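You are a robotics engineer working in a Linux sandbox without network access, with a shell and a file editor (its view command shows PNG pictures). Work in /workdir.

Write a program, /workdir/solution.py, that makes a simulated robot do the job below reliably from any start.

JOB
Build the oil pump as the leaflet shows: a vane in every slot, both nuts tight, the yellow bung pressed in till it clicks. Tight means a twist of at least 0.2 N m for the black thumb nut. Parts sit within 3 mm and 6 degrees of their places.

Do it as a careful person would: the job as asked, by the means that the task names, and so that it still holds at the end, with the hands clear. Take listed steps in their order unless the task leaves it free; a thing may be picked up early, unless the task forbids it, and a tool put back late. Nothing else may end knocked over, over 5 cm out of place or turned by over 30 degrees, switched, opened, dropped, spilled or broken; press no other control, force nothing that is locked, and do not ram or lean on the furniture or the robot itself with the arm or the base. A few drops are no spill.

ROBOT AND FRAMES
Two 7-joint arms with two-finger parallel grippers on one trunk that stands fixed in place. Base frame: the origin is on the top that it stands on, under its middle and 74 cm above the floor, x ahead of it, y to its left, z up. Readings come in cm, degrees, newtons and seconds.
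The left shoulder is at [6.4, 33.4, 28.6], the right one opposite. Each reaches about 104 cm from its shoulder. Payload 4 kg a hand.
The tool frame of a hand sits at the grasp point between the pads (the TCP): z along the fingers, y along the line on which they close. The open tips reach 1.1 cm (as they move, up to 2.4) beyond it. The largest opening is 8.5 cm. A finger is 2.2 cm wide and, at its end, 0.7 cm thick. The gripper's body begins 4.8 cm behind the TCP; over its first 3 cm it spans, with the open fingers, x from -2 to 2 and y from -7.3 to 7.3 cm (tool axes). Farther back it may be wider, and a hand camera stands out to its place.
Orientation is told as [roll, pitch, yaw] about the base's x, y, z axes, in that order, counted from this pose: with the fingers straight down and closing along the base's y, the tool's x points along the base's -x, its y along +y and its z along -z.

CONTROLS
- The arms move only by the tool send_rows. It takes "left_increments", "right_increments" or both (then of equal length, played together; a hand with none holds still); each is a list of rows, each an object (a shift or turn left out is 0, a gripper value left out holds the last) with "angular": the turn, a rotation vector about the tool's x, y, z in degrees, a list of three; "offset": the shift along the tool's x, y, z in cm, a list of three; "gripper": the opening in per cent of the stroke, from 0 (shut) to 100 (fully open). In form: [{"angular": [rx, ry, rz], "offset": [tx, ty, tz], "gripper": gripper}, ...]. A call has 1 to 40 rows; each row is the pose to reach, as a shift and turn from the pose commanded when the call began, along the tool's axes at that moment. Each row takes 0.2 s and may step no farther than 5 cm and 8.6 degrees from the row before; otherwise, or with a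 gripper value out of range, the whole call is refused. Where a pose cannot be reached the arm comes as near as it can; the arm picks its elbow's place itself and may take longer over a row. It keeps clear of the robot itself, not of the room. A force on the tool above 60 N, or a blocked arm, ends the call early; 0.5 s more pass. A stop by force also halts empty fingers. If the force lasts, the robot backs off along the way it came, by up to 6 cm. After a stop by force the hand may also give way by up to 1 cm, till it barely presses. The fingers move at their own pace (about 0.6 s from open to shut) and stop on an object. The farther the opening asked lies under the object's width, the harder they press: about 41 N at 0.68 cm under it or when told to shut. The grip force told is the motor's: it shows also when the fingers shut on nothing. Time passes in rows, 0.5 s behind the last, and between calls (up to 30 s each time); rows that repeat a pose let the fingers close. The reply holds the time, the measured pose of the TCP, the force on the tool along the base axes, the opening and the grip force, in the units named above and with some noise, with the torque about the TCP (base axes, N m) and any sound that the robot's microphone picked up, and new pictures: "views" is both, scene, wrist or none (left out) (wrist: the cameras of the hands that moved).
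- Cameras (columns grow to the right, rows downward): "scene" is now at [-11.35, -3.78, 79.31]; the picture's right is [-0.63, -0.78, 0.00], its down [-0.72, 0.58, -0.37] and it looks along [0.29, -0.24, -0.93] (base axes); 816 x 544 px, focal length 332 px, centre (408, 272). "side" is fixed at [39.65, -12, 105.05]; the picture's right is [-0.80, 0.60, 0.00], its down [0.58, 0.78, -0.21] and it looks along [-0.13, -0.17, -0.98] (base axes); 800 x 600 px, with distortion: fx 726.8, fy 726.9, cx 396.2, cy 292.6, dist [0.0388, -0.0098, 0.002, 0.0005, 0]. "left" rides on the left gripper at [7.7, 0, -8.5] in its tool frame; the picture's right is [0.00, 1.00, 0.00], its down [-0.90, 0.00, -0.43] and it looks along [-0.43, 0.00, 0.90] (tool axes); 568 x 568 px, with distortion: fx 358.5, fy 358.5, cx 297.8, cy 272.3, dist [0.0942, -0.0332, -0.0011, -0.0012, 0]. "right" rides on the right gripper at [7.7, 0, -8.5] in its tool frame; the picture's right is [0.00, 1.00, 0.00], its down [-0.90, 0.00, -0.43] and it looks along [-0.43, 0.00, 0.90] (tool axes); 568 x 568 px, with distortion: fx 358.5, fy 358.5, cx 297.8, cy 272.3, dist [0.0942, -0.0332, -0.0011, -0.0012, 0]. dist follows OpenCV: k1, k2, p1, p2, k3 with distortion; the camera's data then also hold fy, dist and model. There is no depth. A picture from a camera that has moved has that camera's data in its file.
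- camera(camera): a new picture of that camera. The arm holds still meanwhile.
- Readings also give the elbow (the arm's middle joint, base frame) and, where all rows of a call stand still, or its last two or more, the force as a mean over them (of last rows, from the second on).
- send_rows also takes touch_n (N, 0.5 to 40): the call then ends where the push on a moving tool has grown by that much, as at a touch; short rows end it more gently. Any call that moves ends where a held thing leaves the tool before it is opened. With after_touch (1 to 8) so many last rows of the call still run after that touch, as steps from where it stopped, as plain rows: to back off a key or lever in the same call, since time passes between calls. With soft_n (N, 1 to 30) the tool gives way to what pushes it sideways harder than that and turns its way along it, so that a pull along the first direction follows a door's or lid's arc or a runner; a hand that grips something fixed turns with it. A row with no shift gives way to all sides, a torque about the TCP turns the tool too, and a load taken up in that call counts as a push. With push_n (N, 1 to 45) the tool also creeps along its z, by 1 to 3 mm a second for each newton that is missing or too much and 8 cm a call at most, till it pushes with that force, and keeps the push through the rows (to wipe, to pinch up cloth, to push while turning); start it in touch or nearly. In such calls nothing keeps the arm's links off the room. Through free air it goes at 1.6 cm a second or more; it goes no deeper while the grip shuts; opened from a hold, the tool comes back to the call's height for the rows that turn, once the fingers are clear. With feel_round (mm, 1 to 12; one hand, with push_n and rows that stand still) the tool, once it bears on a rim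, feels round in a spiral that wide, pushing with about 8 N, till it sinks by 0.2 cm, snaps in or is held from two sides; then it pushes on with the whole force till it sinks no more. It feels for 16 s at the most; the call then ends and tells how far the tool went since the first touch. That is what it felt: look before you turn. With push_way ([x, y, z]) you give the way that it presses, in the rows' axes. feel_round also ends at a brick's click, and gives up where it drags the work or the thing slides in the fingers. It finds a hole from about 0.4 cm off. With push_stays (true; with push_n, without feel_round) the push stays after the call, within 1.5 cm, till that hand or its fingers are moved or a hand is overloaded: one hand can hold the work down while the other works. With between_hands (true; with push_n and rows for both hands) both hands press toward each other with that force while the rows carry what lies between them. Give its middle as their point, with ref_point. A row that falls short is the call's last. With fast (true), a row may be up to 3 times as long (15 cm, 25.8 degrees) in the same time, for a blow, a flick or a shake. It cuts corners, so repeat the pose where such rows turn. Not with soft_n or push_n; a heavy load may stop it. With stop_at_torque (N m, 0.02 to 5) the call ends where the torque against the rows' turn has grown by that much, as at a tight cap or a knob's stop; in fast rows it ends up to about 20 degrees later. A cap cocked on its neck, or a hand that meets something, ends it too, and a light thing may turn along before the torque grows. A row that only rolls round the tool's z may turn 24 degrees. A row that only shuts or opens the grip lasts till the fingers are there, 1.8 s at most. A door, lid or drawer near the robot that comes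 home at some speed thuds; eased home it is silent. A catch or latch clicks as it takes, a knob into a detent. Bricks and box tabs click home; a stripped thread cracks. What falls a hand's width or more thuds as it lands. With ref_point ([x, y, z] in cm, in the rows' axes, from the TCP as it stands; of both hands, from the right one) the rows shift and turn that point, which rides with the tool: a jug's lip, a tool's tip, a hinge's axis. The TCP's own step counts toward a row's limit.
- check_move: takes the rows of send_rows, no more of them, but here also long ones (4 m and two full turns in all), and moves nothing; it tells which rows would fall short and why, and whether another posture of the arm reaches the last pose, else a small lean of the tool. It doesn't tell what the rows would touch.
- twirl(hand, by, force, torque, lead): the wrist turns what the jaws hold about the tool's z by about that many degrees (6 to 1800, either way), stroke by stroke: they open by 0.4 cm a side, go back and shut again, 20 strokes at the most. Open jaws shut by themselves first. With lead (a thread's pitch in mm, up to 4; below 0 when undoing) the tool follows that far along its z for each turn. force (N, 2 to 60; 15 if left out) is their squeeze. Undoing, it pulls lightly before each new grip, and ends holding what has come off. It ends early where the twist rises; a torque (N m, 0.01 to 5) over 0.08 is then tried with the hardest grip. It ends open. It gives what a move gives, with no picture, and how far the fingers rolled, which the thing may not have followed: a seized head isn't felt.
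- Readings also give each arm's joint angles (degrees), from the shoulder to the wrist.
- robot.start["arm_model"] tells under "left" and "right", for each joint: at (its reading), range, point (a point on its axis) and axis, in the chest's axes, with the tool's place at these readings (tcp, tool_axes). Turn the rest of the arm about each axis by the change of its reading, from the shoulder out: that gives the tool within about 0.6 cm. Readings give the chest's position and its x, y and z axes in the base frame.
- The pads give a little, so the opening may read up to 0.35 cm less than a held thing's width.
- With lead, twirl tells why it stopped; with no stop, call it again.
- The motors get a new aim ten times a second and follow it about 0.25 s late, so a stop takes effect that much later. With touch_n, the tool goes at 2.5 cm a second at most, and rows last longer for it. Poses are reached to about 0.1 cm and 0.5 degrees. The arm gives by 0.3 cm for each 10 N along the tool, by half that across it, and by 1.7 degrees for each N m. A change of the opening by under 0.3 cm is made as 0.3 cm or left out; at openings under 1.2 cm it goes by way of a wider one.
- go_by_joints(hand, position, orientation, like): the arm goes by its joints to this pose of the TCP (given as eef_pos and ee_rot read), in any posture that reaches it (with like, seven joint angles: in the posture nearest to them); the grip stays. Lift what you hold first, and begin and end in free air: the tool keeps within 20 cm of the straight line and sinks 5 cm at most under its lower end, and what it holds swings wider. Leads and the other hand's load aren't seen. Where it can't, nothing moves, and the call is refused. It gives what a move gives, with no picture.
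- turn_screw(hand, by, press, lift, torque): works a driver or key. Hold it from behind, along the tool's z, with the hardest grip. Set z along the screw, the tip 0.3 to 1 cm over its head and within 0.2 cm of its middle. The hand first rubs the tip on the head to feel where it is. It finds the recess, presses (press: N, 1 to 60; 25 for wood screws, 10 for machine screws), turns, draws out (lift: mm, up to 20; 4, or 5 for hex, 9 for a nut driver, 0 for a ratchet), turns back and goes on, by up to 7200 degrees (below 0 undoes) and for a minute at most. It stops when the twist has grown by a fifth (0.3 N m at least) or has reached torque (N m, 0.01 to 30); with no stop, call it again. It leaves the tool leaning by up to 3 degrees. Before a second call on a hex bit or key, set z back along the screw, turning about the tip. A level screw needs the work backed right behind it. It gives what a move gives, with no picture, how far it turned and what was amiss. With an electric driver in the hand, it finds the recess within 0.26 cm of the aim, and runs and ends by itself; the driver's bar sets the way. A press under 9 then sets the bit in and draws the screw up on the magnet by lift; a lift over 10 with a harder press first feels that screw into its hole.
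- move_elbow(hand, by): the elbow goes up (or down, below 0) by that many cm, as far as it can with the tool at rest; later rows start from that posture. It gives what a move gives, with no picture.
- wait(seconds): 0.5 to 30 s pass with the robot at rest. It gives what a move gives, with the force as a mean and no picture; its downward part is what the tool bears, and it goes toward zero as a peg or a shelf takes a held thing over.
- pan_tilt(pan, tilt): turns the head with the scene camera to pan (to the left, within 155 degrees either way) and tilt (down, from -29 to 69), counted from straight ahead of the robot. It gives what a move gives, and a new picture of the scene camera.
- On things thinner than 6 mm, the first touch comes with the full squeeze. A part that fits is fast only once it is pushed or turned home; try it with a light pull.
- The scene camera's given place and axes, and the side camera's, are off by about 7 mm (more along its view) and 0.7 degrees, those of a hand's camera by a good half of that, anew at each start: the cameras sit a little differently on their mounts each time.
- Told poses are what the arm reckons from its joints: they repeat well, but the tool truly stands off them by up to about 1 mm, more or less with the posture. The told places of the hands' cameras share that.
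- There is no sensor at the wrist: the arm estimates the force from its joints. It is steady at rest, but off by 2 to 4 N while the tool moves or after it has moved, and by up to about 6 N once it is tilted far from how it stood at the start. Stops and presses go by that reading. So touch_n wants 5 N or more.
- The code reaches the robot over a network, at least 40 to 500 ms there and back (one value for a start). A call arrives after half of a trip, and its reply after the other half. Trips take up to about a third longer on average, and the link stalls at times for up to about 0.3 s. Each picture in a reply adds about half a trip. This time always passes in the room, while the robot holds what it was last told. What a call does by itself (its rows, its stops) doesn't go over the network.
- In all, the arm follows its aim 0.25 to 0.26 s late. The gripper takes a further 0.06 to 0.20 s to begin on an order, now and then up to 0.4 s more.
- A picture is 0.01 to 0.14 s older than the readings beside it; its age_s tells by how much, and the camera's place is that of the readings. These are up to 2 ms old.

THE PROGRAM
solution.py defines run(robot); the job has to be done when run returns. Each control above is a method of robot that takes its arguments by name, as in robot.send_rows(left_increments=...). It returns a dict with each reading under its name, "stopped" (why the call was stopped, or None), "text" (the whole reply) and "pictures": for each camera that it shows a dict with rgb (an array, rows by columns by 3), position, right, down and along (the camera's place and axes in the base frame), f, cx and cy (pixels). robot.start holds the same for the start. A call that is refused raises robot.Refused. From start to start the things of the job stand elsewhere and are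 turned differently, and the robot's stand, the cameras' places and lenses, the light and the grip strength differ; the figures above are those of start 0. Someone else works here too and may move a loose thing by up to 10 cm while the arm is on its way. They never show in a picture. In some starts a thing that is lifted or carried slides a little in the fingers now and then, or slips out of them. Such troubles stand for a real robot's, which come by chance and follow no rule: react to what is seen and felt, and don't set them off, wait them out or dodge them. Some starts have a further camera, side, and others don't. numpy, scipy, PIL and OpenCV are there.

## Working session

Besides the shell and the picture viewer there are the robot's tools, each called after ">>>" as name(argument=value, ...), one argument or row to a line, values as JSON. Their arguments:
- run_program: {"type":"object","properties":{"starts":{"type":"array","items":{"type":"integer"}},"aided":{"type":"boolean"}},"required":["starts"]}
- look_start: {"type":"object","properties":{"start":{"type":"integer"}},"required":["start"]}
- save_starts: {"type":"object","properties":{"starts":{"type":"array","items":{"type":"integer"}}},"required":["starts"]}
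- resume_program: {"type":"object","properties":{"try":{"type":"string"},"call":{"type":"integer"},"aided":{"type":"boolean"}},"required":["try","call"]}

Start 0 reads:
time: 0.0
left_eef_pos: [45.83, -2.88, 38.14]
left_ee_rot: [0.0, 0.0, 0.0]
left_wrist_force: [0.0, 0.0, 0.0]
left_wrist_torque: [0.0, 0.0, 0.0]
left_opening: 8.53
left_finger_force: 0.1
left_joint angles: [43.4, 32.4, 3.4, 48.4, -1.9, 99.3, 139.3]
left_elbow: [22.8, 17.89, 64.11]
right_eef_pos: [39.0, -49.07, 29.45]
right_ee_rot: [0.2, -0.1, 0.0]
right_wrist_force: [0.0, 0.0, 0.0]
right_wrist_torque: [0.0, 0.0, 0.0]
right_opening: 8.53
right_finger_force: 0.0
right_joint angles: [7.1, 10.2, 40.0, 99.7, -7.1, 72.6, -145.4]
right_elbow: [13.9, -32.7, 69.89]
chest position: [0.01, -0.0, 28.57]
chest axes: [[1.0, 0.0, 0.0], [0.0, 1.0, 0.0], [0.0, 0.0, 1.0]]
head pan, tilt: [-39.1, 68.0]
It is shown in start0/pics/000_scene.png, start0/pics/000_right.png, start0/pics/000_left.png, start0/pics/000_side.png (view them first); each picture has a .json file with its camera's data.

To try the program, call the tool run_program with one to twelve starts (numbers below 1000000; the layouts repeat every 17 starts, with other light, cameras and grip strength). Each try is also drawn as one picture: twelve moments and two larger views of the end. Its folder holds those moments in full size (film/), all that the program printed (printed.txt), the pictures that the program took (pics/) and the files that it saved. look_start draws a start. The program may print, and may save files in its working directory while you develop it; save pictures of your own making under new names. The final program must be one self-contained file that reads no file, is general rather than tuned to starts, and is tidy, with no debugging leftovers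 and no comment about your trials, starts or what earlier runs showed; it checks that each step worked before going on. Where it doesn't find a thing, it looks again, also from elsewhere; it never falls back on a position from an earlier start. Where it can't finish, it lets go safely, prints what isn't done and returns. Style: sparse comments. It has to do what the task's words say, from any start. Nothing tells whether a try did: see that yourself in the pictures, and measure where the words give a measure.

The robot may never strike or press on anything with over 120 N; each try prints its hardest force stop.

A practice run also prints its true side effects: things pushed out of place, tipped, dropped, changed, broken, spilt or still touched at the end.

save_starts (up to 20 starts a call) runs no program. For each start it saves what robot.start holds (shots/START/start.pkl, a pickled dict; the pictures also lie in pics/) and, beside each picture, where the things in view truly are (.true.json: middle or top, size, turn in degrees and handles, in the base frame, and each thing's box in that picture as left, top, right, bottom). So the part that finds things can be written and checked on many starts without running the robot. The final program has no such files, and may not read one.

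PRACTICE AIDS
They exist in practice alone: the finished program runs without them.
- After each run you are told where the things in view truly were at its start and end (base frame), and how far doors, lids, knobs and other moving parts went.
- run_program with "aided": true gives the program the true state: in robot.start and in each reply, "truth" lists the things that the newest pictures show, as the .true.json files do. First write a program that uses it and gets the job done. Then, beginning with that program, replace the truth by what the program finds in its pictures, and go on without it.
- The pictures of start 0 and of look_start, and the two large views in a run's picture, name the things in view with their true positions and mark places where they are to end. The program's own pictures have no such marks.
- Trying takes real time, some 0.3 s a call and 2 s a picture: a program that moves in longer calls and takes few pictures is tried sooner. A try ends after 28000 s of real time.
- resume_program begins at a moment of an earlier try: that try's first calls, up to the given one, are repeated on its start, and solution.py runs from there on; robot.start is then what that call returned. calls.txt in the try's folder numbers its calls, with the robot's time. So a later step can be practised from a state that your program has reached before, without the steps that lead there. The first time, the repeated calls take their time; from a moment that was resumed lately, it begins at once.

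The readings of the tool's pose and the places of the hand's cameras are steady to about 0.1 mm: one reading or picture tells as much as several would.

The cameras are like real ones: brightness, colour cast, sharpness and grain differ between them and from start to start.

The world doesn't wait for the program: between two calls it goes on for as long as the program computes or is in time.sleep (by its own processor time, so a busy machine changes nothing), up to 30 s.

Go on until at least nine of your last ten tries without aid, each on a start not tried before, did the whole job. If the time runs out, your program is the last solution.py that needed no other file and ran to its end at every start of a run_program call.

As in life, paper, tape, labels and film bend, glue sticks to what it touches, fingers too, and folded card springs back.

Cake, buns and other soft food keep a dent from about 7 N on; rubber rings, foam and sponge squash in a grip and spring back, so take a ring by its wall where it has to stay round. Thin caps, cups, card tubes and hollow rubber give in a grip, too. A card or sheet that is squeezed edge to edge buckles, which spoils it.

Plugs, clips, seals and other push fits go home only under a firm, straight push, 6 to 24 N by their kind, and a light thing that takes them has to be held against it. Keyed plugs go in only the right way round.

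```bash
cd /workdir; ls -laR . | head -100; nproc; free -g; python3 -c "import cv2, numpy, scipy; print(cv2.__version__, numpy.__version__, scipy.__version__)"
```

```text
.:
total 16
drwxr-xr-x  4 agent agent 4096 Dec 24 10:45 .
drwxr-xr-x 22 root  root  4096 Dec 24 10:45 ..
drwxr-xr-x  2 agent agent 4096 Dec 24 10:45 pics
drwxr-xr-x  3 agent agent 4096 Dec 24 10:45 start0

./pics:
total 8
drwxr-xr-x 2 agent agent 4096 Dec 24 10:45 .
drwxr-xr-x 4 agent agent 4096 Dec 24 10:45 ..

./start0:
total 12
drwxr-xr-x 3 agent agent 4096 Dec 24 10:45 .
drwxr-xr-x 4 agent agent 4096 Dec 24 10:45 ..
drwxr-xr-x 2 agent agent 4096 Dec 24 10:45 pics

./start0/pics:
total 2224
drwxr-xr-x 2 agent agent   4096 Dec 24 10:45 .
drwxr-xr-x 3 agent agent   4096 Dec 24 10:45 ..
-rw-r--r-- 1 agent agent    272 Jan  1  1970 000_left.json
-rw-r--r-- 1 agent agent 360311 Jan  1  1970 000_left.png
-rw-r--r-- 1 agent agent    269 Jan  1  1970 000_right.json
-rw-r--r-- 1 agent agent 429733 Jan  1  1970 000_right.png
-rw-r--r-- 1 agent agent    194 Jan  1  1970 000_scene.json
-rw-r--r-- 1 agent agent 746591 Jan  1  1970 000_scene.png
-rw-r--r-- 1 agent agent    271 Jan  1  1970 000_side.json
-rw-r--r-- 1 agent agent 709625 Jan  1  1970 000_side.png
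2
               total        used        free      shared  buff/cache   available
Mem:               3           0           3           0           0           3
Swap:              0           0           0
4.12.0 2.3.5 1.16.1
```

View /workdir/start0/pics/000_scene.png

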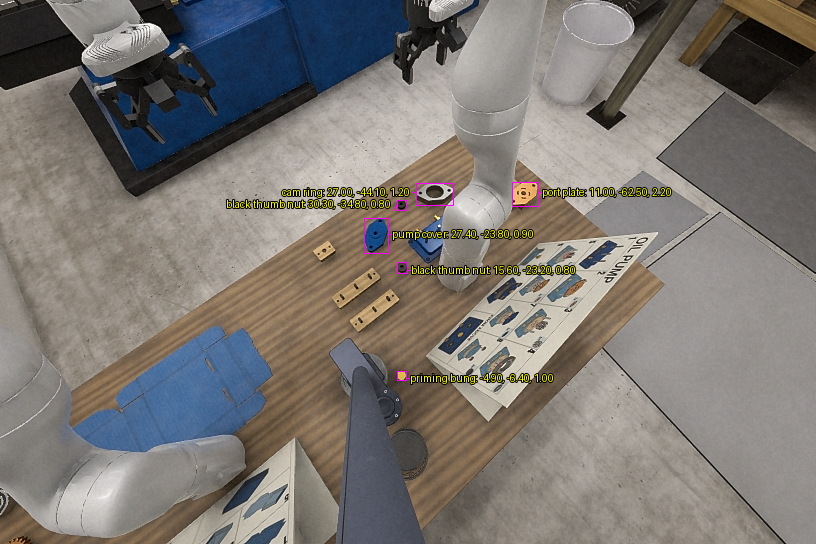

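View /workdir/start0/pics/000_right.png

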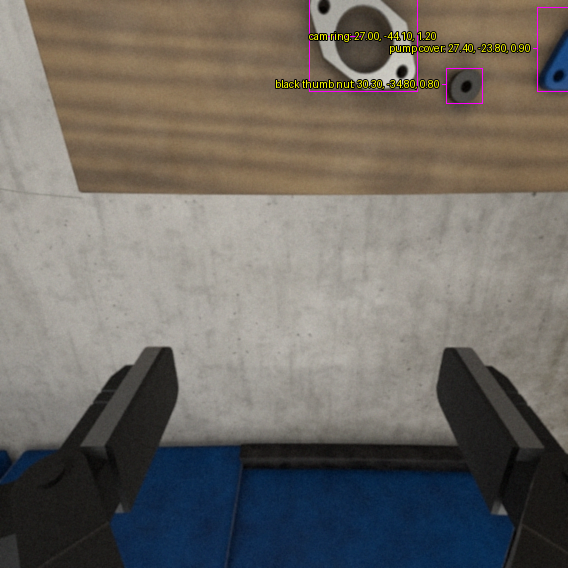

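View /workdir/start0/pics/000_left.png

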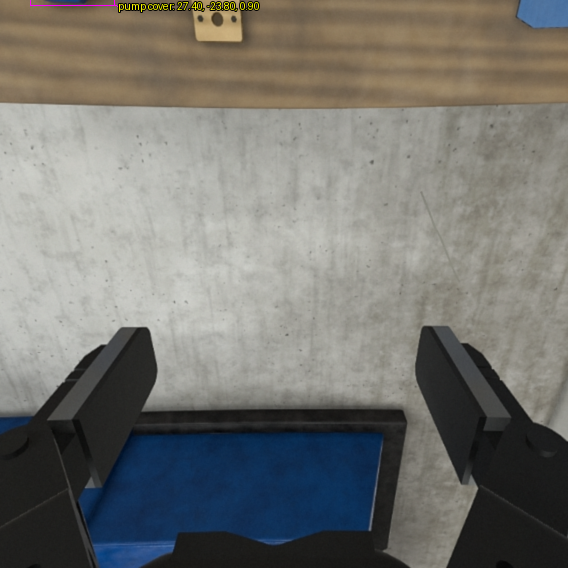

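View /workdir/start0/pics/000_side.png

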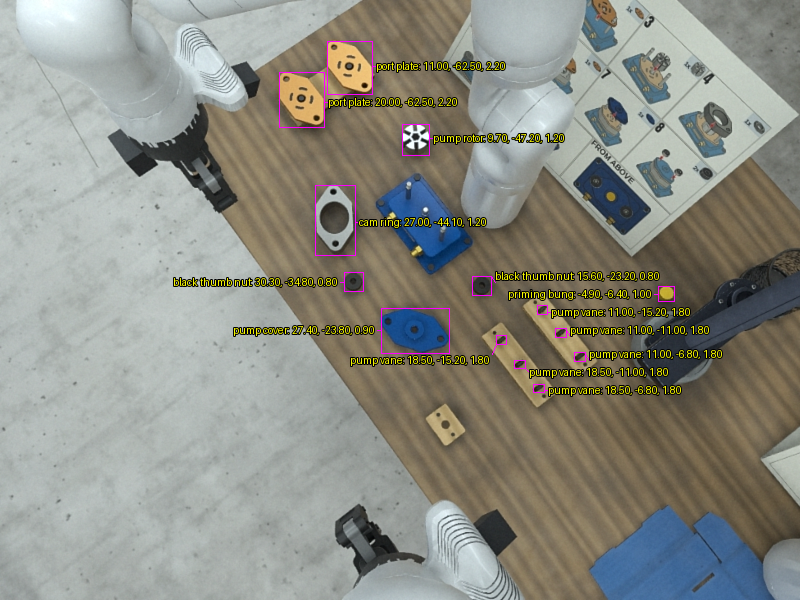

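>>> save_starts(
  starts=[0,1,2,3,4,5,6,7,8,9,10,11,12,13,14,15,16],
)

```text
shots/0: start.pkl, pics/000_scene.true.json, pics/000_right.true.json, pics/000_left.true.json, pics/000_side.true.json
shots/1: start.pkl, pics/000_scene.true.json, pics/000_right.true.json, pics/000_left.true.json, pics/000_side.true.json
shots/2: start.pkl, pics/000_scene.true.json, pics/000_right.true.json, pics/000_left.true.json, pics/000_side.true.json
shots/3: start.pkl, pics/000_scene.true.json, pics/000_right.true.json, pics/000_left.true.json, pics/000_side.true.json
shots/4: start.pkl, pics/000_scene.true.json, pics/000_right.true.json, pics/000_left.true.json, pics/000_side.true.json
shots/5: start.pkl, pics/000_scene.true.json, pics/000_right.true.json, pics/000_left.true.json, pics/000_side.true.json
shots/6: start.pkl, pics/000_scene.true.json, pics/000_right.true.json, pics/000_left.true.json, pics/000_side.true.json
shots/7: start.pkl, pics/000_scene.true.json, pics/000_right.true.json, pics/000_left.true.json, pics/000_side.true.json
shots/8: start.pkl, pics/000_scene.true.json, pics/000_right.true.json, pics/000_left.true.json, pics/000_side.true.json
shots/9: start.pkl, pics/000_scene.true.json, pics/000_right.true.json, pics/000_left.true.json, pics/000_side.true.json
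shots/10: start.pkl, pics/000_scene.true.json, pics/000_right.true.json, pics/000_left.true.json, pics/000_side.true.json
shots/11: start.pkl, pics/000_scene.true.json, pics/000_right.true.json, pics/000_left.true.json, pics/000_side.true.json
shots/12: start.pkl, pics/000_scene.true.json, pics/000_right.true.json, pics/000_left.true.json, pics/000_side.true.json
shots/13: start.pkl, pics/000_scene.true.json, pics/000_right.true.json, pics/000_left.true.json, pics/000_side.true.json
shots/14: start.pkl, pics/000_scene.true.json, pics/000_right.true.json, pics/000_left.true.json, pics/000_side.true.json
shots/15: start.pkl, pics/000_scene.true.json, pics/000_right.true.json, pics/000_left.true.json, pics/000_side.true.json
shots/16: start.pkl, pics/000_scene.true.json, pics/000_right.true.json, pics/000_left.true.json, pics/000_side.true.json
```

```bash
cd /workdir; cat start0/pics/*.json; ls -R shots | head -40
```

```text
{"position": [38.22, -2.89, 46.55], "right": [0.0017, 1.0, -0.0004], "down": [0.9021, -0.0013, 0.4315], "along": [0.4315, -0.001, -0.9021], "f": 358.5, "cx": 297.8, "cy": 272.3, "fy": 358.5, "dist": [0.0942, -0.0332, -0.0011, -0.0012, 0], "model": "radial", "age_s": 0.04}{"position": [31.33, -49.08, 37.96], "right": [-0.0, 1.0, 0.0029], "down": [0.901, -0.0013, 0.4337], "along": [0.4337, 0.0027, -0.901], "f": 358.5, "cx": 297.8, "cy": 272.3, "fy": 358.5, "dist": [0.0942, -0.0332, -0.0011, -0.0012, 0], "model": "radial", "age_s": 0.018}{"position": [-11.35, -3.78, 79.31], "right": [-0.6303, -0.7764, 0.0], "down": [-0.72, 0.5845, -0.374], "along": [0.2904, -0.2357, -0.9274], "f": 332.5, "cx": 408.0, "cy": 272.0, "age_s": 0.037}{"position": [39.65, -12.0, 105.05], "right": [-0.8029, 0.596, 0.0], "down": [0.5822, 0.7843, -0.2142], "along": [-0.1277, -0.172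, -0.9768], "f": 726.8, "cx": 396.2, "cy": 292.6, "fy": 726.9, "dist": [0.0388, -0.0098, 0.002, 0.0005, 0], "model": "radial", "age_s": 0.059}shots:
0
1
10
11
12
13
14
15
16
2
3
4
5
6
7
8
9

shots/0:
pics
start.pkl

shots/0/pics:
000_left.json
000_left.png
000_left.true.json
000_right.json
000_right.png
000_right.true.json
000_scene.json
000_scene.png
000_scene.true.json
000_side.json
000_side.png
000_side.true.json

shots/1:
pics
start.pkl
```

```bash
cd /workdir; cat shots/0/pics/000_side.true.json; echo; python3 -c "
import pickle
d=pickle.load(open('shots/0/start.pkl','rb'))
for k,v in d.items():
    if k=='pictures':
        for c,p in v.items():
            print(c,{kk:(vv if kk!='rgb' else vv.shape) for kk,vv in p.items()})
    else: print(k,':',v)
"
```

```text
{"time_s": 0.0, "things": [{"name": "port plate", "centre": [20.0, -62.5, 2.2], "size": [10.2, 5.4, 0.6], "yaw": 90.0, "tilt": 0, "foot_top_z": [1.9, 2.5], "box": [279, 72, 324, 127]}, {"name": "port plate", "centre": [11.0, -62.5, 2.2], "size": [10.2, 5.4, 0.6], "yaw": 90.0, "tilt": 0, "foot_top_z": [1.9, 2.5], "box": [327, 41, 372, 94]}, {"name": "pump rotor", "centre": [9.7, -47.2, 1.2], "size": [4.0, 4.1, 2.4], "yaw": -123.0, "tilt": 0, "foot_top_z": [0.0, 2.4], "box": [402, 124, 429, 155]}, {"name": "cam ring", "centre": [27.0, -44.1, 1.2], "size": [10.2, 5.4, 2.4], "yaw": -123.0, "tilt": 0, "foot_top_z": [0.0, 2.4], "box": [315, 185, 355, 255]}, {"name": "pump vane", "centre": [18.5, -15.2, 1.8], "size": [1.1, 0.5, 2.3], "yaw": -180.0, "tilt": 0, "foot_top_z": [0.6, 2.9], "box": [496, 335, 506, 344]}, {"name": "pump vane", "centre": [18.5, -11.0, 1.8], "size": [1.1, 0.5, 2.3], "yaw": -180.0, "tilt": 0, "foot_top_z": [0.6, 2.9], "box": [514, 360, 525, 368]}, {"name": "pump vane", "centre": [18.5, -6.8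, 1.8], "size": [1.1, 0.5, 2.3], "yaw": -180.0, "tilt": 0, "foot_top_z": [0.6, 2.9], "box": [533, 384, 544, 392]}, {"name": "pump vane", "centre": [11.0, -15.2, 1.8], "size": [1.1, 0.5, 2.3], "yaw": -180.0, "tilt": 0, "foot_top_z": [0.6, 2.9], "box": [537, 305, 547, 314]}, {"name": "pump vane", "centre": [11.0, -11.0, 1.8], "size": [1.1, 0.5, 2.3], "yaw": -180.0, "tilt": 0, "foot_top_z": [0.6, 2.9], "box": [555, 328, 566, 337]}, {"name": "pump vane", "centre": [11.0, -6.8, 1.8], "size": [1.1, 0.5, 2.3], "yaw": -180.0, "tilt": 0, "foot_top_z": [0.6, 2.9], "box": [574, 352, 585, 361]}, {"name": "pump cover", "centre": [27.4, -23.8, 0.9], "size": [10.2, 5.4, 1.7], "yaw": -55.0, "tilt": 0, "foot_top_z": [0.0, 1.7], "box": [381, 308, 449, 353]}, {"name": "black thumb nut", "centre": [15.6, -23.2, 0.8], "size": [2.6, 2.6, 1.5], "yaw": -143.0, "tilt": 0, "foot_top_z": [0.0, 1.5], "box": [472, 276, 491, 295]}, {"name": "black thumb nut", "centre": [30.3, -34.8, 0.8], "size": [2.6, 2.6, 1.5], "yaw": -137.0, "tilt": 0, "foot_top_z": [0.0, 1.5], "box": [344, 272, 363, 291]}, {"name": "priming bung", "centre": [-4.9, -6.4, 1.0], "size": [2.0, 2.0, 2.0], "yaw": -148.0, "tilt": 0, "foot_top_z": [0.0, 2.0], "box": [658, 286, 674, 301]}]}
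stopped : None
text : time: 0.0
left_eef_pos: [45.83, -2.88, 38.14]
left_ee_rot: [0.0, 0.0, 0.0]
left_wrist_force: [0.0, 0.0, 0.0]
left_wrist_torque: [0.0, 0.0, 0.0]
left_opening: 8.53
left_finger_force: 0.1
left_joint angles: [43.4, 32.4, 3.4, 48.4, -1.9, 99.3, 139.3]
left_elbow: [22.8, 17.89, 64.11]
right_eef_pos: [39.0, -49.07, 29.45]
right_ee_rot: [0.2, -0.1, 0.0]
right_wrist_force: [0.0, 0.0, 0.0]
right_wrist_torque: [0.0, 0.0, 0.0]
right_opening: 8.53
right_finger_force: 0.0
right_joint angles: [7.1, 10.2, 40.0, 99.7, -7.1, 72.6, -145.4]
right_elbow: [13.9, -32.7, 69.89]
chest position: [0.01, -0.0, 28.57]
chest axes: [[1.0, 0.0, 0.0], [0.0, 1.0, 0.0], [0.0, 0.0, 1.0]]
head pan, tilt: [-39.1, 68.0]
time : 0.0
left_eef_pos : [45.83, -2.88, 38.14]
left_ee_rot : [0.0, 0.0, 0.0]
left_wrist_force : [0.0, 0.0, 0.0]
left_wrist_torque : [0.0, 0.0, 0.0]
left_opening : 8.53
left_finger_force : 0.1
left_joint angles : [43.4, 32.4, 3.4, 48.4, -1.9, 99.3, 139.3]
left_elbow : [22.8, 17.89, 64.11]
right_eef_pos : [39.0, -49.07, 29.45]
right_ee_rot : [0.2, -0.1, 0.0]
right_wrist_force : [0.0, 0.0, 0.0]
right_wrist_torque : [0.0, 0.0, 0.0]
right_opening : 8.53
right_finger_force : 0.0
right_joint angles : [7.1, 10.2, 40.0, 99.7, -7.1, 72.6, -145.4]
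right_elbow : [13.9, -32.7, 69.89]
chest position : [0.01, -0.0, 28.57]
chest axes : [[1.0, 0.0, 0.0], [0.0, 1.0, 0.0], [0.0, 0.0, 1.0]]
head pan, tilt : [-39.1, 68.0]
scene {'position': array([-11.35,  -3.78,  79.31]), 'right': array([-0.6303, -0.7764,  0.    ]), 'down': array([-0.72  ,  0.5845, -0.374 ]), 'along': array([ 0.2904, -0.2357, -0.9274]), 'f': 332.5, 'cx': 408.0, 'cy': 272.0, 'age_s': 0.037, 'rgb': (544, 816, 3)}
right {'position': array([ 31.33, -49.08,  37.96]), 'right': array([-0.    ,  1.    ,  0.0029]), 'down': array([ 0.901 , -0.0013,  0.4337]), 'along': array([ 0.4337,  0.0027, -0.901 ]), 'f': 358.5, 'cx': 297.8, 'cy': 272.3, 'fy': 358.5, 'dist': array([ 0.0942, -0.0332, -0.0011, -0.0012,  0.    ]), 'model': 'radial', 'age_s': 0.018, 'rgb': (568, 568, 3)}
left {'position': array([38.22, -2.89, 46.55]), 'right': array([ 1.7e-03,  1.0e+00, -4.0e-04]), 'down': array([ 0.9021, -0.0013,  0.4315]), 'along': array([ 0.4315, -0.001 , -0.9021]), 'f': 358.5, 'cx': 297.8, 'cy': 272.3, 'fy': 358.5, 'dist': array([ 0.0942, -0.0332, -0.0011, -0.0012,  0.    ]), 'model': 'radial', 'age_s': 0.04, 'rgb': (568, 568, 3)}
side {'position': array([ 39.65, -12.  , 105.05]), 'right': array([-0.8029,  0.596 ,  0.    ]), 'down': array([ 0.5822,  0.7843, -0.2142]), 'along': array([-0.1277, -0.172 , -0.9768]), 'f': 726.8, 'cx': 396.2, 'cy': 292.6, 'fy': 726.9, 'dist': array([ 0.0388, -0.0098,  0.002 ,  0.0005,  0.    ]), 'model': 'radial', 'age_s': 0.059, 'rgb': (600, 800, 3)}
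arm_model : {'left': {'at': [43.36, 32.41, 3.41, 48.4, -1.87, 99.25, 139.27], 'range': [[-175.0, 175.0], [-126.0, 126.0], [-175.0, 175.0], [2.0, 145.0], [-175.0, 175.0], [-117.0, 117.0], [-175.0, 175.0]], 'point': [[6.0, 33.0, -12.83], [6.37, 33.39, 0.0], [15.01, 26.11, 17.76], [22.79, 17.88, 35.5], [37.96, 3.96, 38.82], [45.86, -2.88, 40.52], [45.84, -2.89, 23.78]], 'axis': [[0.0, 0.0, -1.0], [0.6866, 0.7271, 0.0], [0.3897, -0.368, 0.8442], [0.6488, 0.7603, 0.0319], [0.7475, -0.6446, 0.1603], [0.6531, 0.7573, -0.0003], [-0.0006, 0.0001, -1.0]], 'slides': [False, False, False, False, False, False, False], 'tcp': [45.83, -2.89, 9.57], 'tool_axes': [[-1.0, 0.0008, 0.0006], [0.0008, 1.0, 0.0001], [-0.0006, 0.0001, -1.0]]}, 'right': {'at': [7.06, 10.21, 39.97, 99.71, -7.07, 72.57, -145.36], 'range': [[-175.0, 175.0], [-126.0, 126.0], [-175.0, 175.0], [2.0, 145.0], [-175.0, 175.0], [-117.0, 117.0], [-175.0, 175.0]], 'point': [[6.0, -33.0, -12.83], [6.07, -33.53, 0.0], [9.84, -33.71, 20.71], [13.88, -32.72, 41.34], [30.6, -43.45, 35.02], [38.94, -49.16, 31.84], [38.98, -49.1, 15.1]], 'axis': [[0.0, 0.0, 1.0], [-0.1229, 0.9924, 0.0], [-0.1758, -0.0218, -0.9842], [0.5332, 0.8383, -0.1138], [-0.786, 0.5407, 0.2999], [0.5677, 0.8232, 0.0037], [-0.0018, -0.0032, 1.0]], 'slides': [False, False, False, False, False, False, False], 'tcp': [39.01, -49.05, 0.89], 'tool_axes': [[-1.0, -0.0009, -0.0018], [-0.0009, 1.0, 0.0032], [0.0018, 0.0032, -1.0]]}}
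```

```bash
cd /workdir; cat > summ.py <<'E'
import json,glob,pickle,sys
for s in range(17):
    d=pickle.load(open(f'shots/{s}/start.pkl','rb'))
    print('---',s,d['left_eef_pos'],d['right_eef_pos'],d['right_ee_rot'],d['head pan, tilt'],d['chest position'],d['chest axes'][0],d['pictures']['side']['position'])
    seen={}
    for f in glob.glob(f'shots/{s}/pics/*.true.json'):
        for t in json.load(open(f))['things']:
            seen[(t['name'],tuple(t['centre']))]=t
    print('; '.join(f"{k[0].split()[-1]} {k[1][0]},{k[1][1]},{k[1][2]} y{t['yaw']:.0f}" for k,t in sorted(seen.items())))
E
python3 summ.py
python3 - <<'E'
import cv2,numpy as np
for g in range(3):
    ims=[cv2.imread(f'/workdir/shots/{s}/pics/000_side.png') for s in range(g*6,min(17,g*6+6))]
    ims=[cv2.resize(i,(800,600)) for i in ims]
    while len(ims)<6: ims.append(ims[0]*0)
    cv2.imwrite(f'/workdir/m{g}.png',np.vstack([np.hstack(ims[:3]),np.hstack(ims[3:])]))
E
```

```text
--- 0 [45.83, -2.88, 38.14] [39.0, -49.07, 29.45] [0.2, -0.1, 0.0] [-39.1, 68.0] [0.01, -0.0, 28.57] [1.0, 0.0, 0.0] [ 39.65 -12.   105.05]
nut 15.6,-23.2,0.8 y-143; nut 30.3,-34.8,0.8 y-137; ring 27.0,-44.1,1.2 y-123; plate 11.0,-62.5,2.2 y90; plate 20.0,-62.5,2.2 y90; bung -4.9,-6.4,1.0 y-148; cover 27.4,-23.8,0.9 y-55; rotor 9.7,-47.2,1.2 y-123; vane 11.0,-15.2,1.8 y-180; vane 11.0,-11.0,1.8 y-180; vane 11.0,-6.8,1.8 y-180; vane 18.5,-15.2,1.8 y-180; vane 18.5,-11.0,1.8 y-180; vane 18.5,-6.8,1.8 y-180Traceback (most recent call last):
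  File "/workdir/summ.py", line 4, in <module>
    print('---',s,d['left_eef_pos'],d['right_eef_pos'],d['right_ee_rot'],d['head pan, tilt'],d['chest position'],d['chest axes'][0],d['pictures']['side']['position'])
                                                                         ~^^^^^^^^^^^^^^^^^^
KeyError: 'head pan, tilt'
```

View /workdir/m0.png

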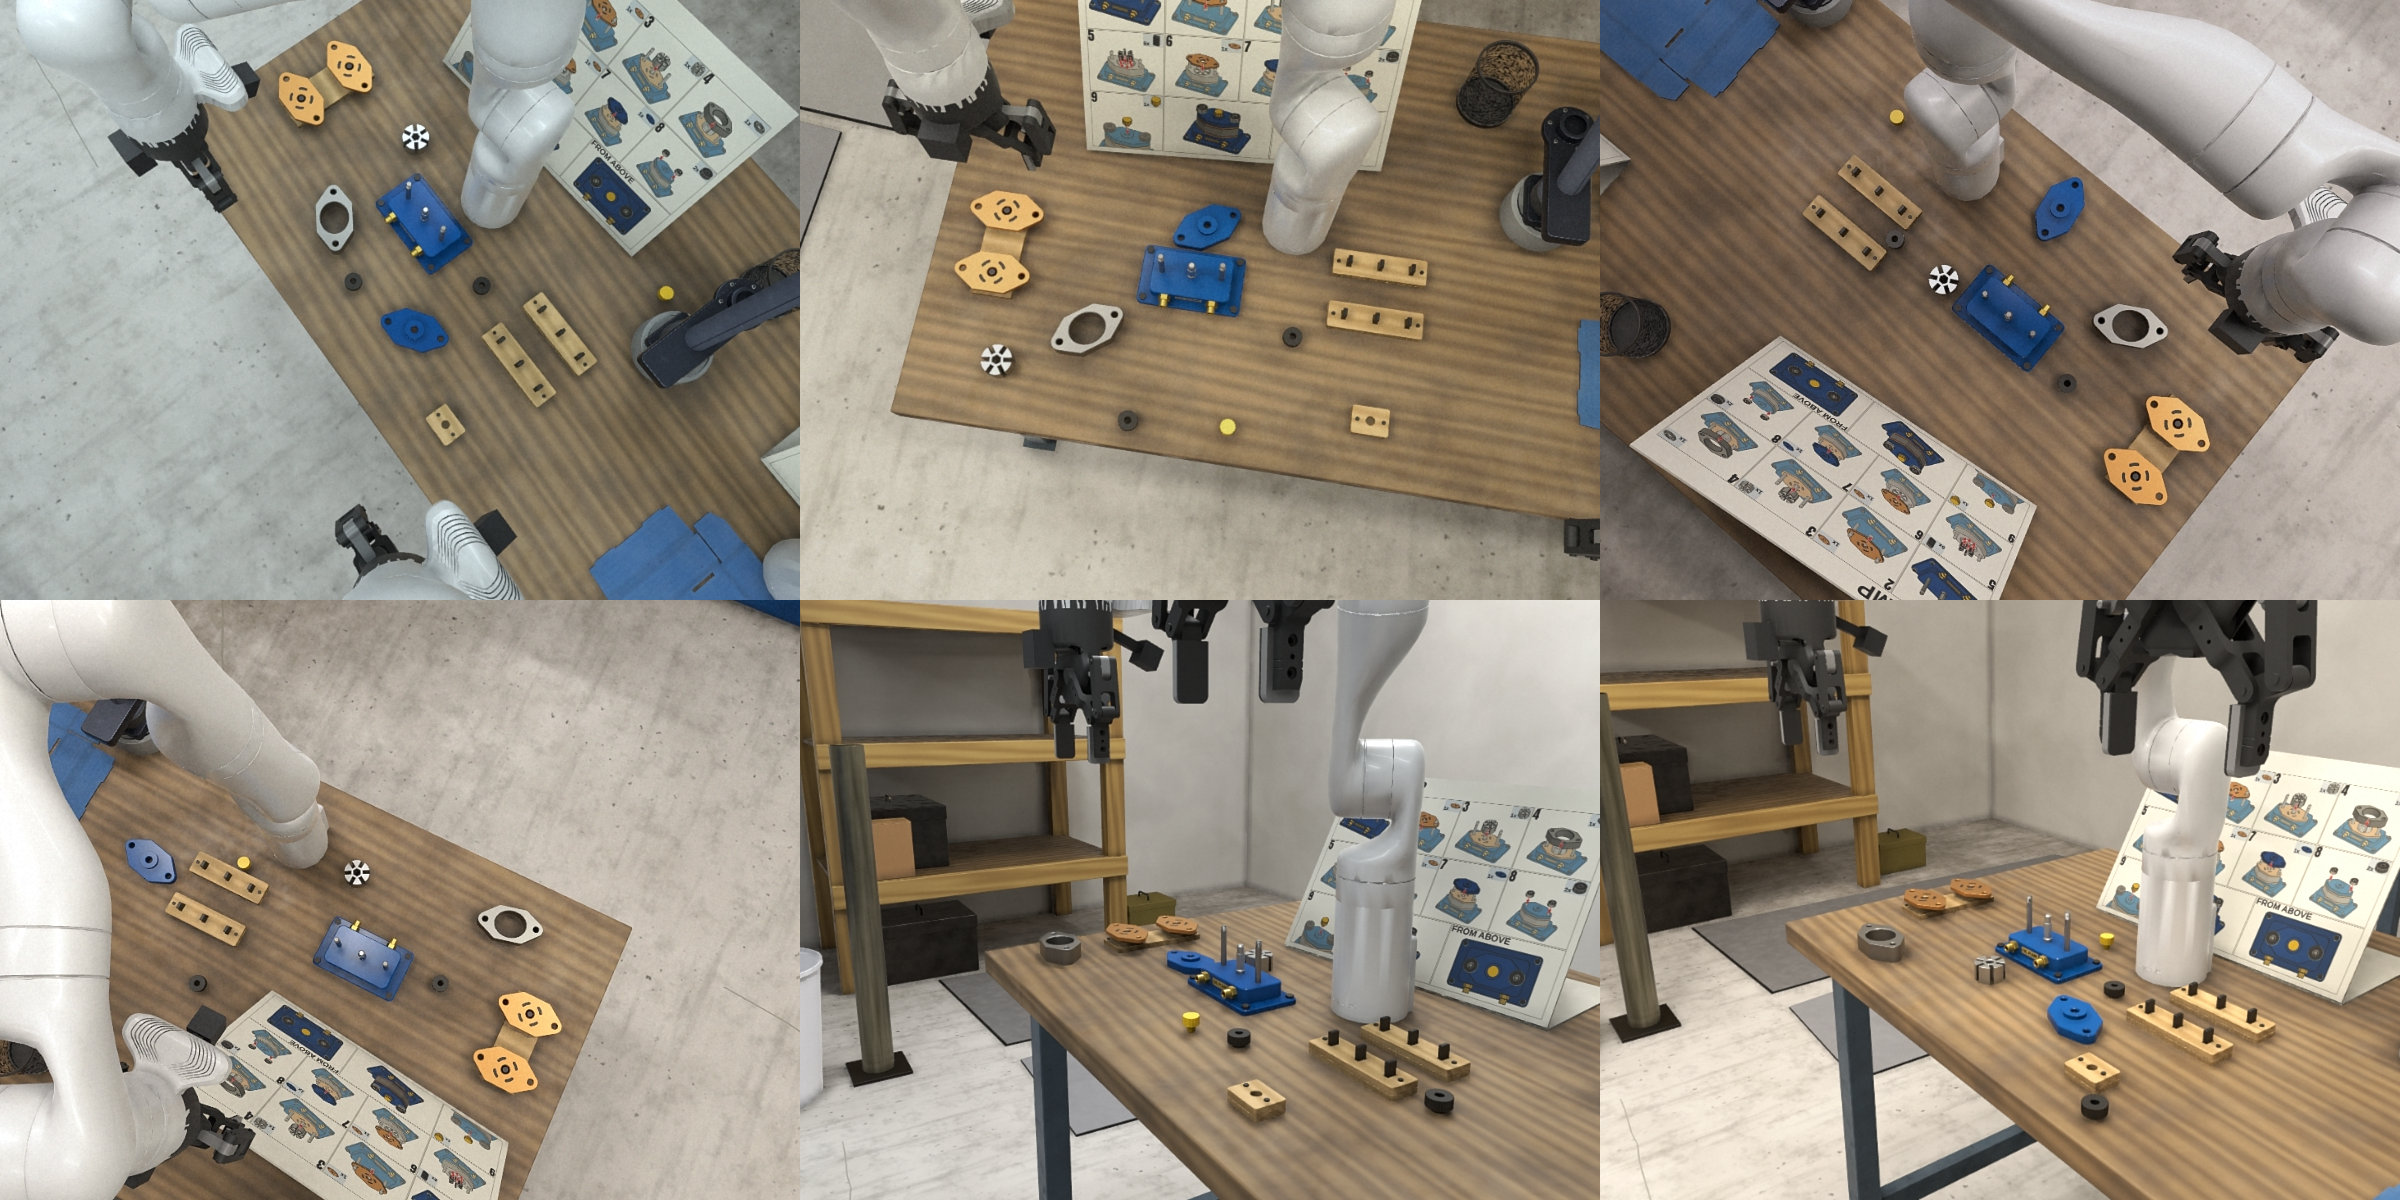

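```bash
cd /workdir; cat > summ.py <<'E'
import json,glob,pickle,sys
import numpy as np
for s in range(17):
    d=pickle.load(open(f'shots/{s}/start.pkl','rb'))
    am=d['arm_model']
    print('---',s,'L',d['left_eef_pos'],'R',d['right_eef_pos'],d['right_ee_rot'],d.get('head pan, tilt'),d['chest position'],d['chest axes'][0],'scene',d['pictures']['scene']['position'],'Rsh',am['right']['point'][1],'Lsh',am['left']['point'][1], list(d['pictures']))
    seen={}
    for f in glob.glob(f'shots/{s}/pics/*.true.json'):
        for t in json.load(open(f))['things']:
            seen[(t['name'],tuple(t['centre']))]=t
    print('; '.join(f"{k[0].split()[-1]} {k[1][0]},{k[1][1]},{k[1][2]} y{t['yaw']:.0f}" for k,t in sorted(seen.items())))
E
python3 summ.py
```

```text
--- 0 L [45.83, -2.88, 38.14] R [39.0, -49.07, 29.45] [0.2, -0.1, 0.0] [-39.1, 68.0] [0.01, -0.0, 28.57] [1.0, 0.0, 0.0] scene [-11.35  -3.78  79.31] Rsh [6.07, -33.53, 0.0] Lsh [6.37, 33.39, 0.0] ['scene', 'right', 'left', 'side']
nut 15.6,-23.2,0.8 y-143; nut 30.3,-34.8,0.8 y-137; ring 27.0,-44.1,1.2 y-123; plate 11.0,-62.5,2.2 y90; plate 20.0,-62.5,2.2 y90; bung -4.9,-6.4,1.0 y-148; cover 27.4,-23.8,0.9 y-55; rotor 9.7,-47.2,1.2 y-123; vane 11.0,-15.2,1.8 y-180; vane 11.0,-11.0,1.8 y-180; vane 11.0,-6.8,1.8 y-180; vane 18.5,-15.2,1.8 y-180; vane 18.5,-11.0,1.8 y-180; vane 18.5,-6.8,1.8 y-180
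--- 1 L [45.57, -6.02, 38.15] R [16.99, -66.18, 33.4] [0.0, 0.1, 0.1] None [0.02, -0.01, 28.57] [1.0, 0.0, 0.0] scene [ 58.63 -97.69  81.12] Rsh [5.62, -33.38, 0.0] Lsh [6.39, 33.37, 0.0] ['scene', 'right', 'left', 'side']
nut 22.5,-31.6,0.8 y-63; nut 36.7,-51.2,0.8 y13; ring 25.7,-58.5,1.2 y-54; plate 11.0,-72.5,2.2 y90; plate 20.0,-72.5,2.2 y90; bung 35.6,-38.4,1.0 y-159; cover 8.6,-45.1,0.9 y-57; leaflet -11.8,-43.6,13.3 y94; rotor 31.6,-69.3,1.2 y157; vane 11.0,-25.2,1.8 y-180; vane 11.0,-21.0,1.8 y-180; vane 11.0,-16.8,1.8 y-180; vane 18.5,-25.2,1.8 y-180; vane 18.5,-21.0,1.8 y-180; vane 18.5,-16.8,1.8 y-180
--- 2 L [6.22, 67.68, 36.48] R [37.55, 2.44, 35.6] [0.0, -0.1, 0.0] None [-0.0, -0.01, 28.59] [1.0, -0.0002, 0.0] scene [-21.32 116.58  68.27] Rsh [6.4, -33.36, 0.0] Lsh [5.47, 33.08, 0.0] ['scene', 'right', 'left', 'side']
nut 20.2,32.0,0.8 y-172; nut 20.3,62.9,0.8 y54; leaflet 44.9,-25.0,13.3 y-90; ring 8.8,64.5,1.2 y120; pot 52.0,13.0,4.9 y-90; plate 15.0,77.5,2.2 y-90; plate 24.0,77.5,2.2 y-90; bung 6.9,21.0,1.0 y-158; cover 2.2,46.8,0.9 y-172; rotor 20.2,40.9,1.2 y177; vane 16.5,21.8,1.8 y0; vane 16.5,26.0,1.8 y0; vane 16.5,30.2,1.8 y0; vane 24.0,21.8,1.8 y0; vane 24.0,26.0,1.8 y0; vane 24.0,30.2,1.8 y0
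--- 3 L [42.52, 46.05, 36.87] R [37.5, 3.06, 28.77] [0.0, 0.0, 0.0] None [0.0, 0.02, 28.59] [1.0, -0.0002, 0.0] scene [-16.71 118.26  66.88] Rsh [6.4, -33.35, 0.0] Lsh [6.11, 33.53, 0.0] ['scene', 'right', 'left', 'side']
nut 16.7,63.5,0.8 y-114; nut 33.3,29.9,0.8 y135; ring 3.8,69.3,1.2 y104; pot 52.0,13.0,4.9 y-90; plate 15.0,77.5,2.2 y-90; plate 24.0,77.5,2.2 y-90; bung 13.4,27.1,1.0 y-116; cover 19.7,13.3,0.9 y77; leaflet 40.7,60.6,13.3 y-96; rotor 6.9,44.1,1.2 y118; vane 16.5,21.8,1.8 y0; vane 16.5,26.0,1.8 y0; vane 16.5,30.2,1.8 y0; vane 24.0,21.8,1.8 y0; vane 24.0,26.0,1.8 y0; vane 24.0,30.2,1.8 y0
--- 4 L [45.71, -4.65, 38.11] R [38.32, -44.85, 32.28] [0.0, 0.0, 0.2] None [-0.01, 0.01, 28.57] [1.0, 0.0004, 0.0] scene [-23.38 -15.16  91.77] Rsh [6.41, -33.35, 0.0] Lsh [6.38, 33.38, 0.0] ['scene', 'right', 'left', 'side']Traceback (most recent call last):
  File "/workdir/summ.py", line 11, in <module>
    print('; '.join(f"{k[0].split()[-1]} {k[1][0]},{k[1][1]},{k[1][2]} y{t['yaw']:.0f}" for k,t in sorted(seen.items())))
          ~~~~~~~~~^^^^^^^^^^^^^^^^^^^^^^^^^^^^^^^^^^^^^^^^^^^^^^^^^^^^^^^^^^^^^^^^^^^^^^^^^^^^^^^^^^^^^^^^^^^^^^^^^^^^^
  File "/workdir/summ.py", line 11, in <genexpr>
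    print('; '.join(f"{k[0].split()[-1]} {k[1][0]},{k[1][1]},{k[1][2]} y{t['yaw']:.0f}" for k,t in sorted(seen.items())))
                                                                         ~^^^^^^^
KeyError: 'yaw'
```

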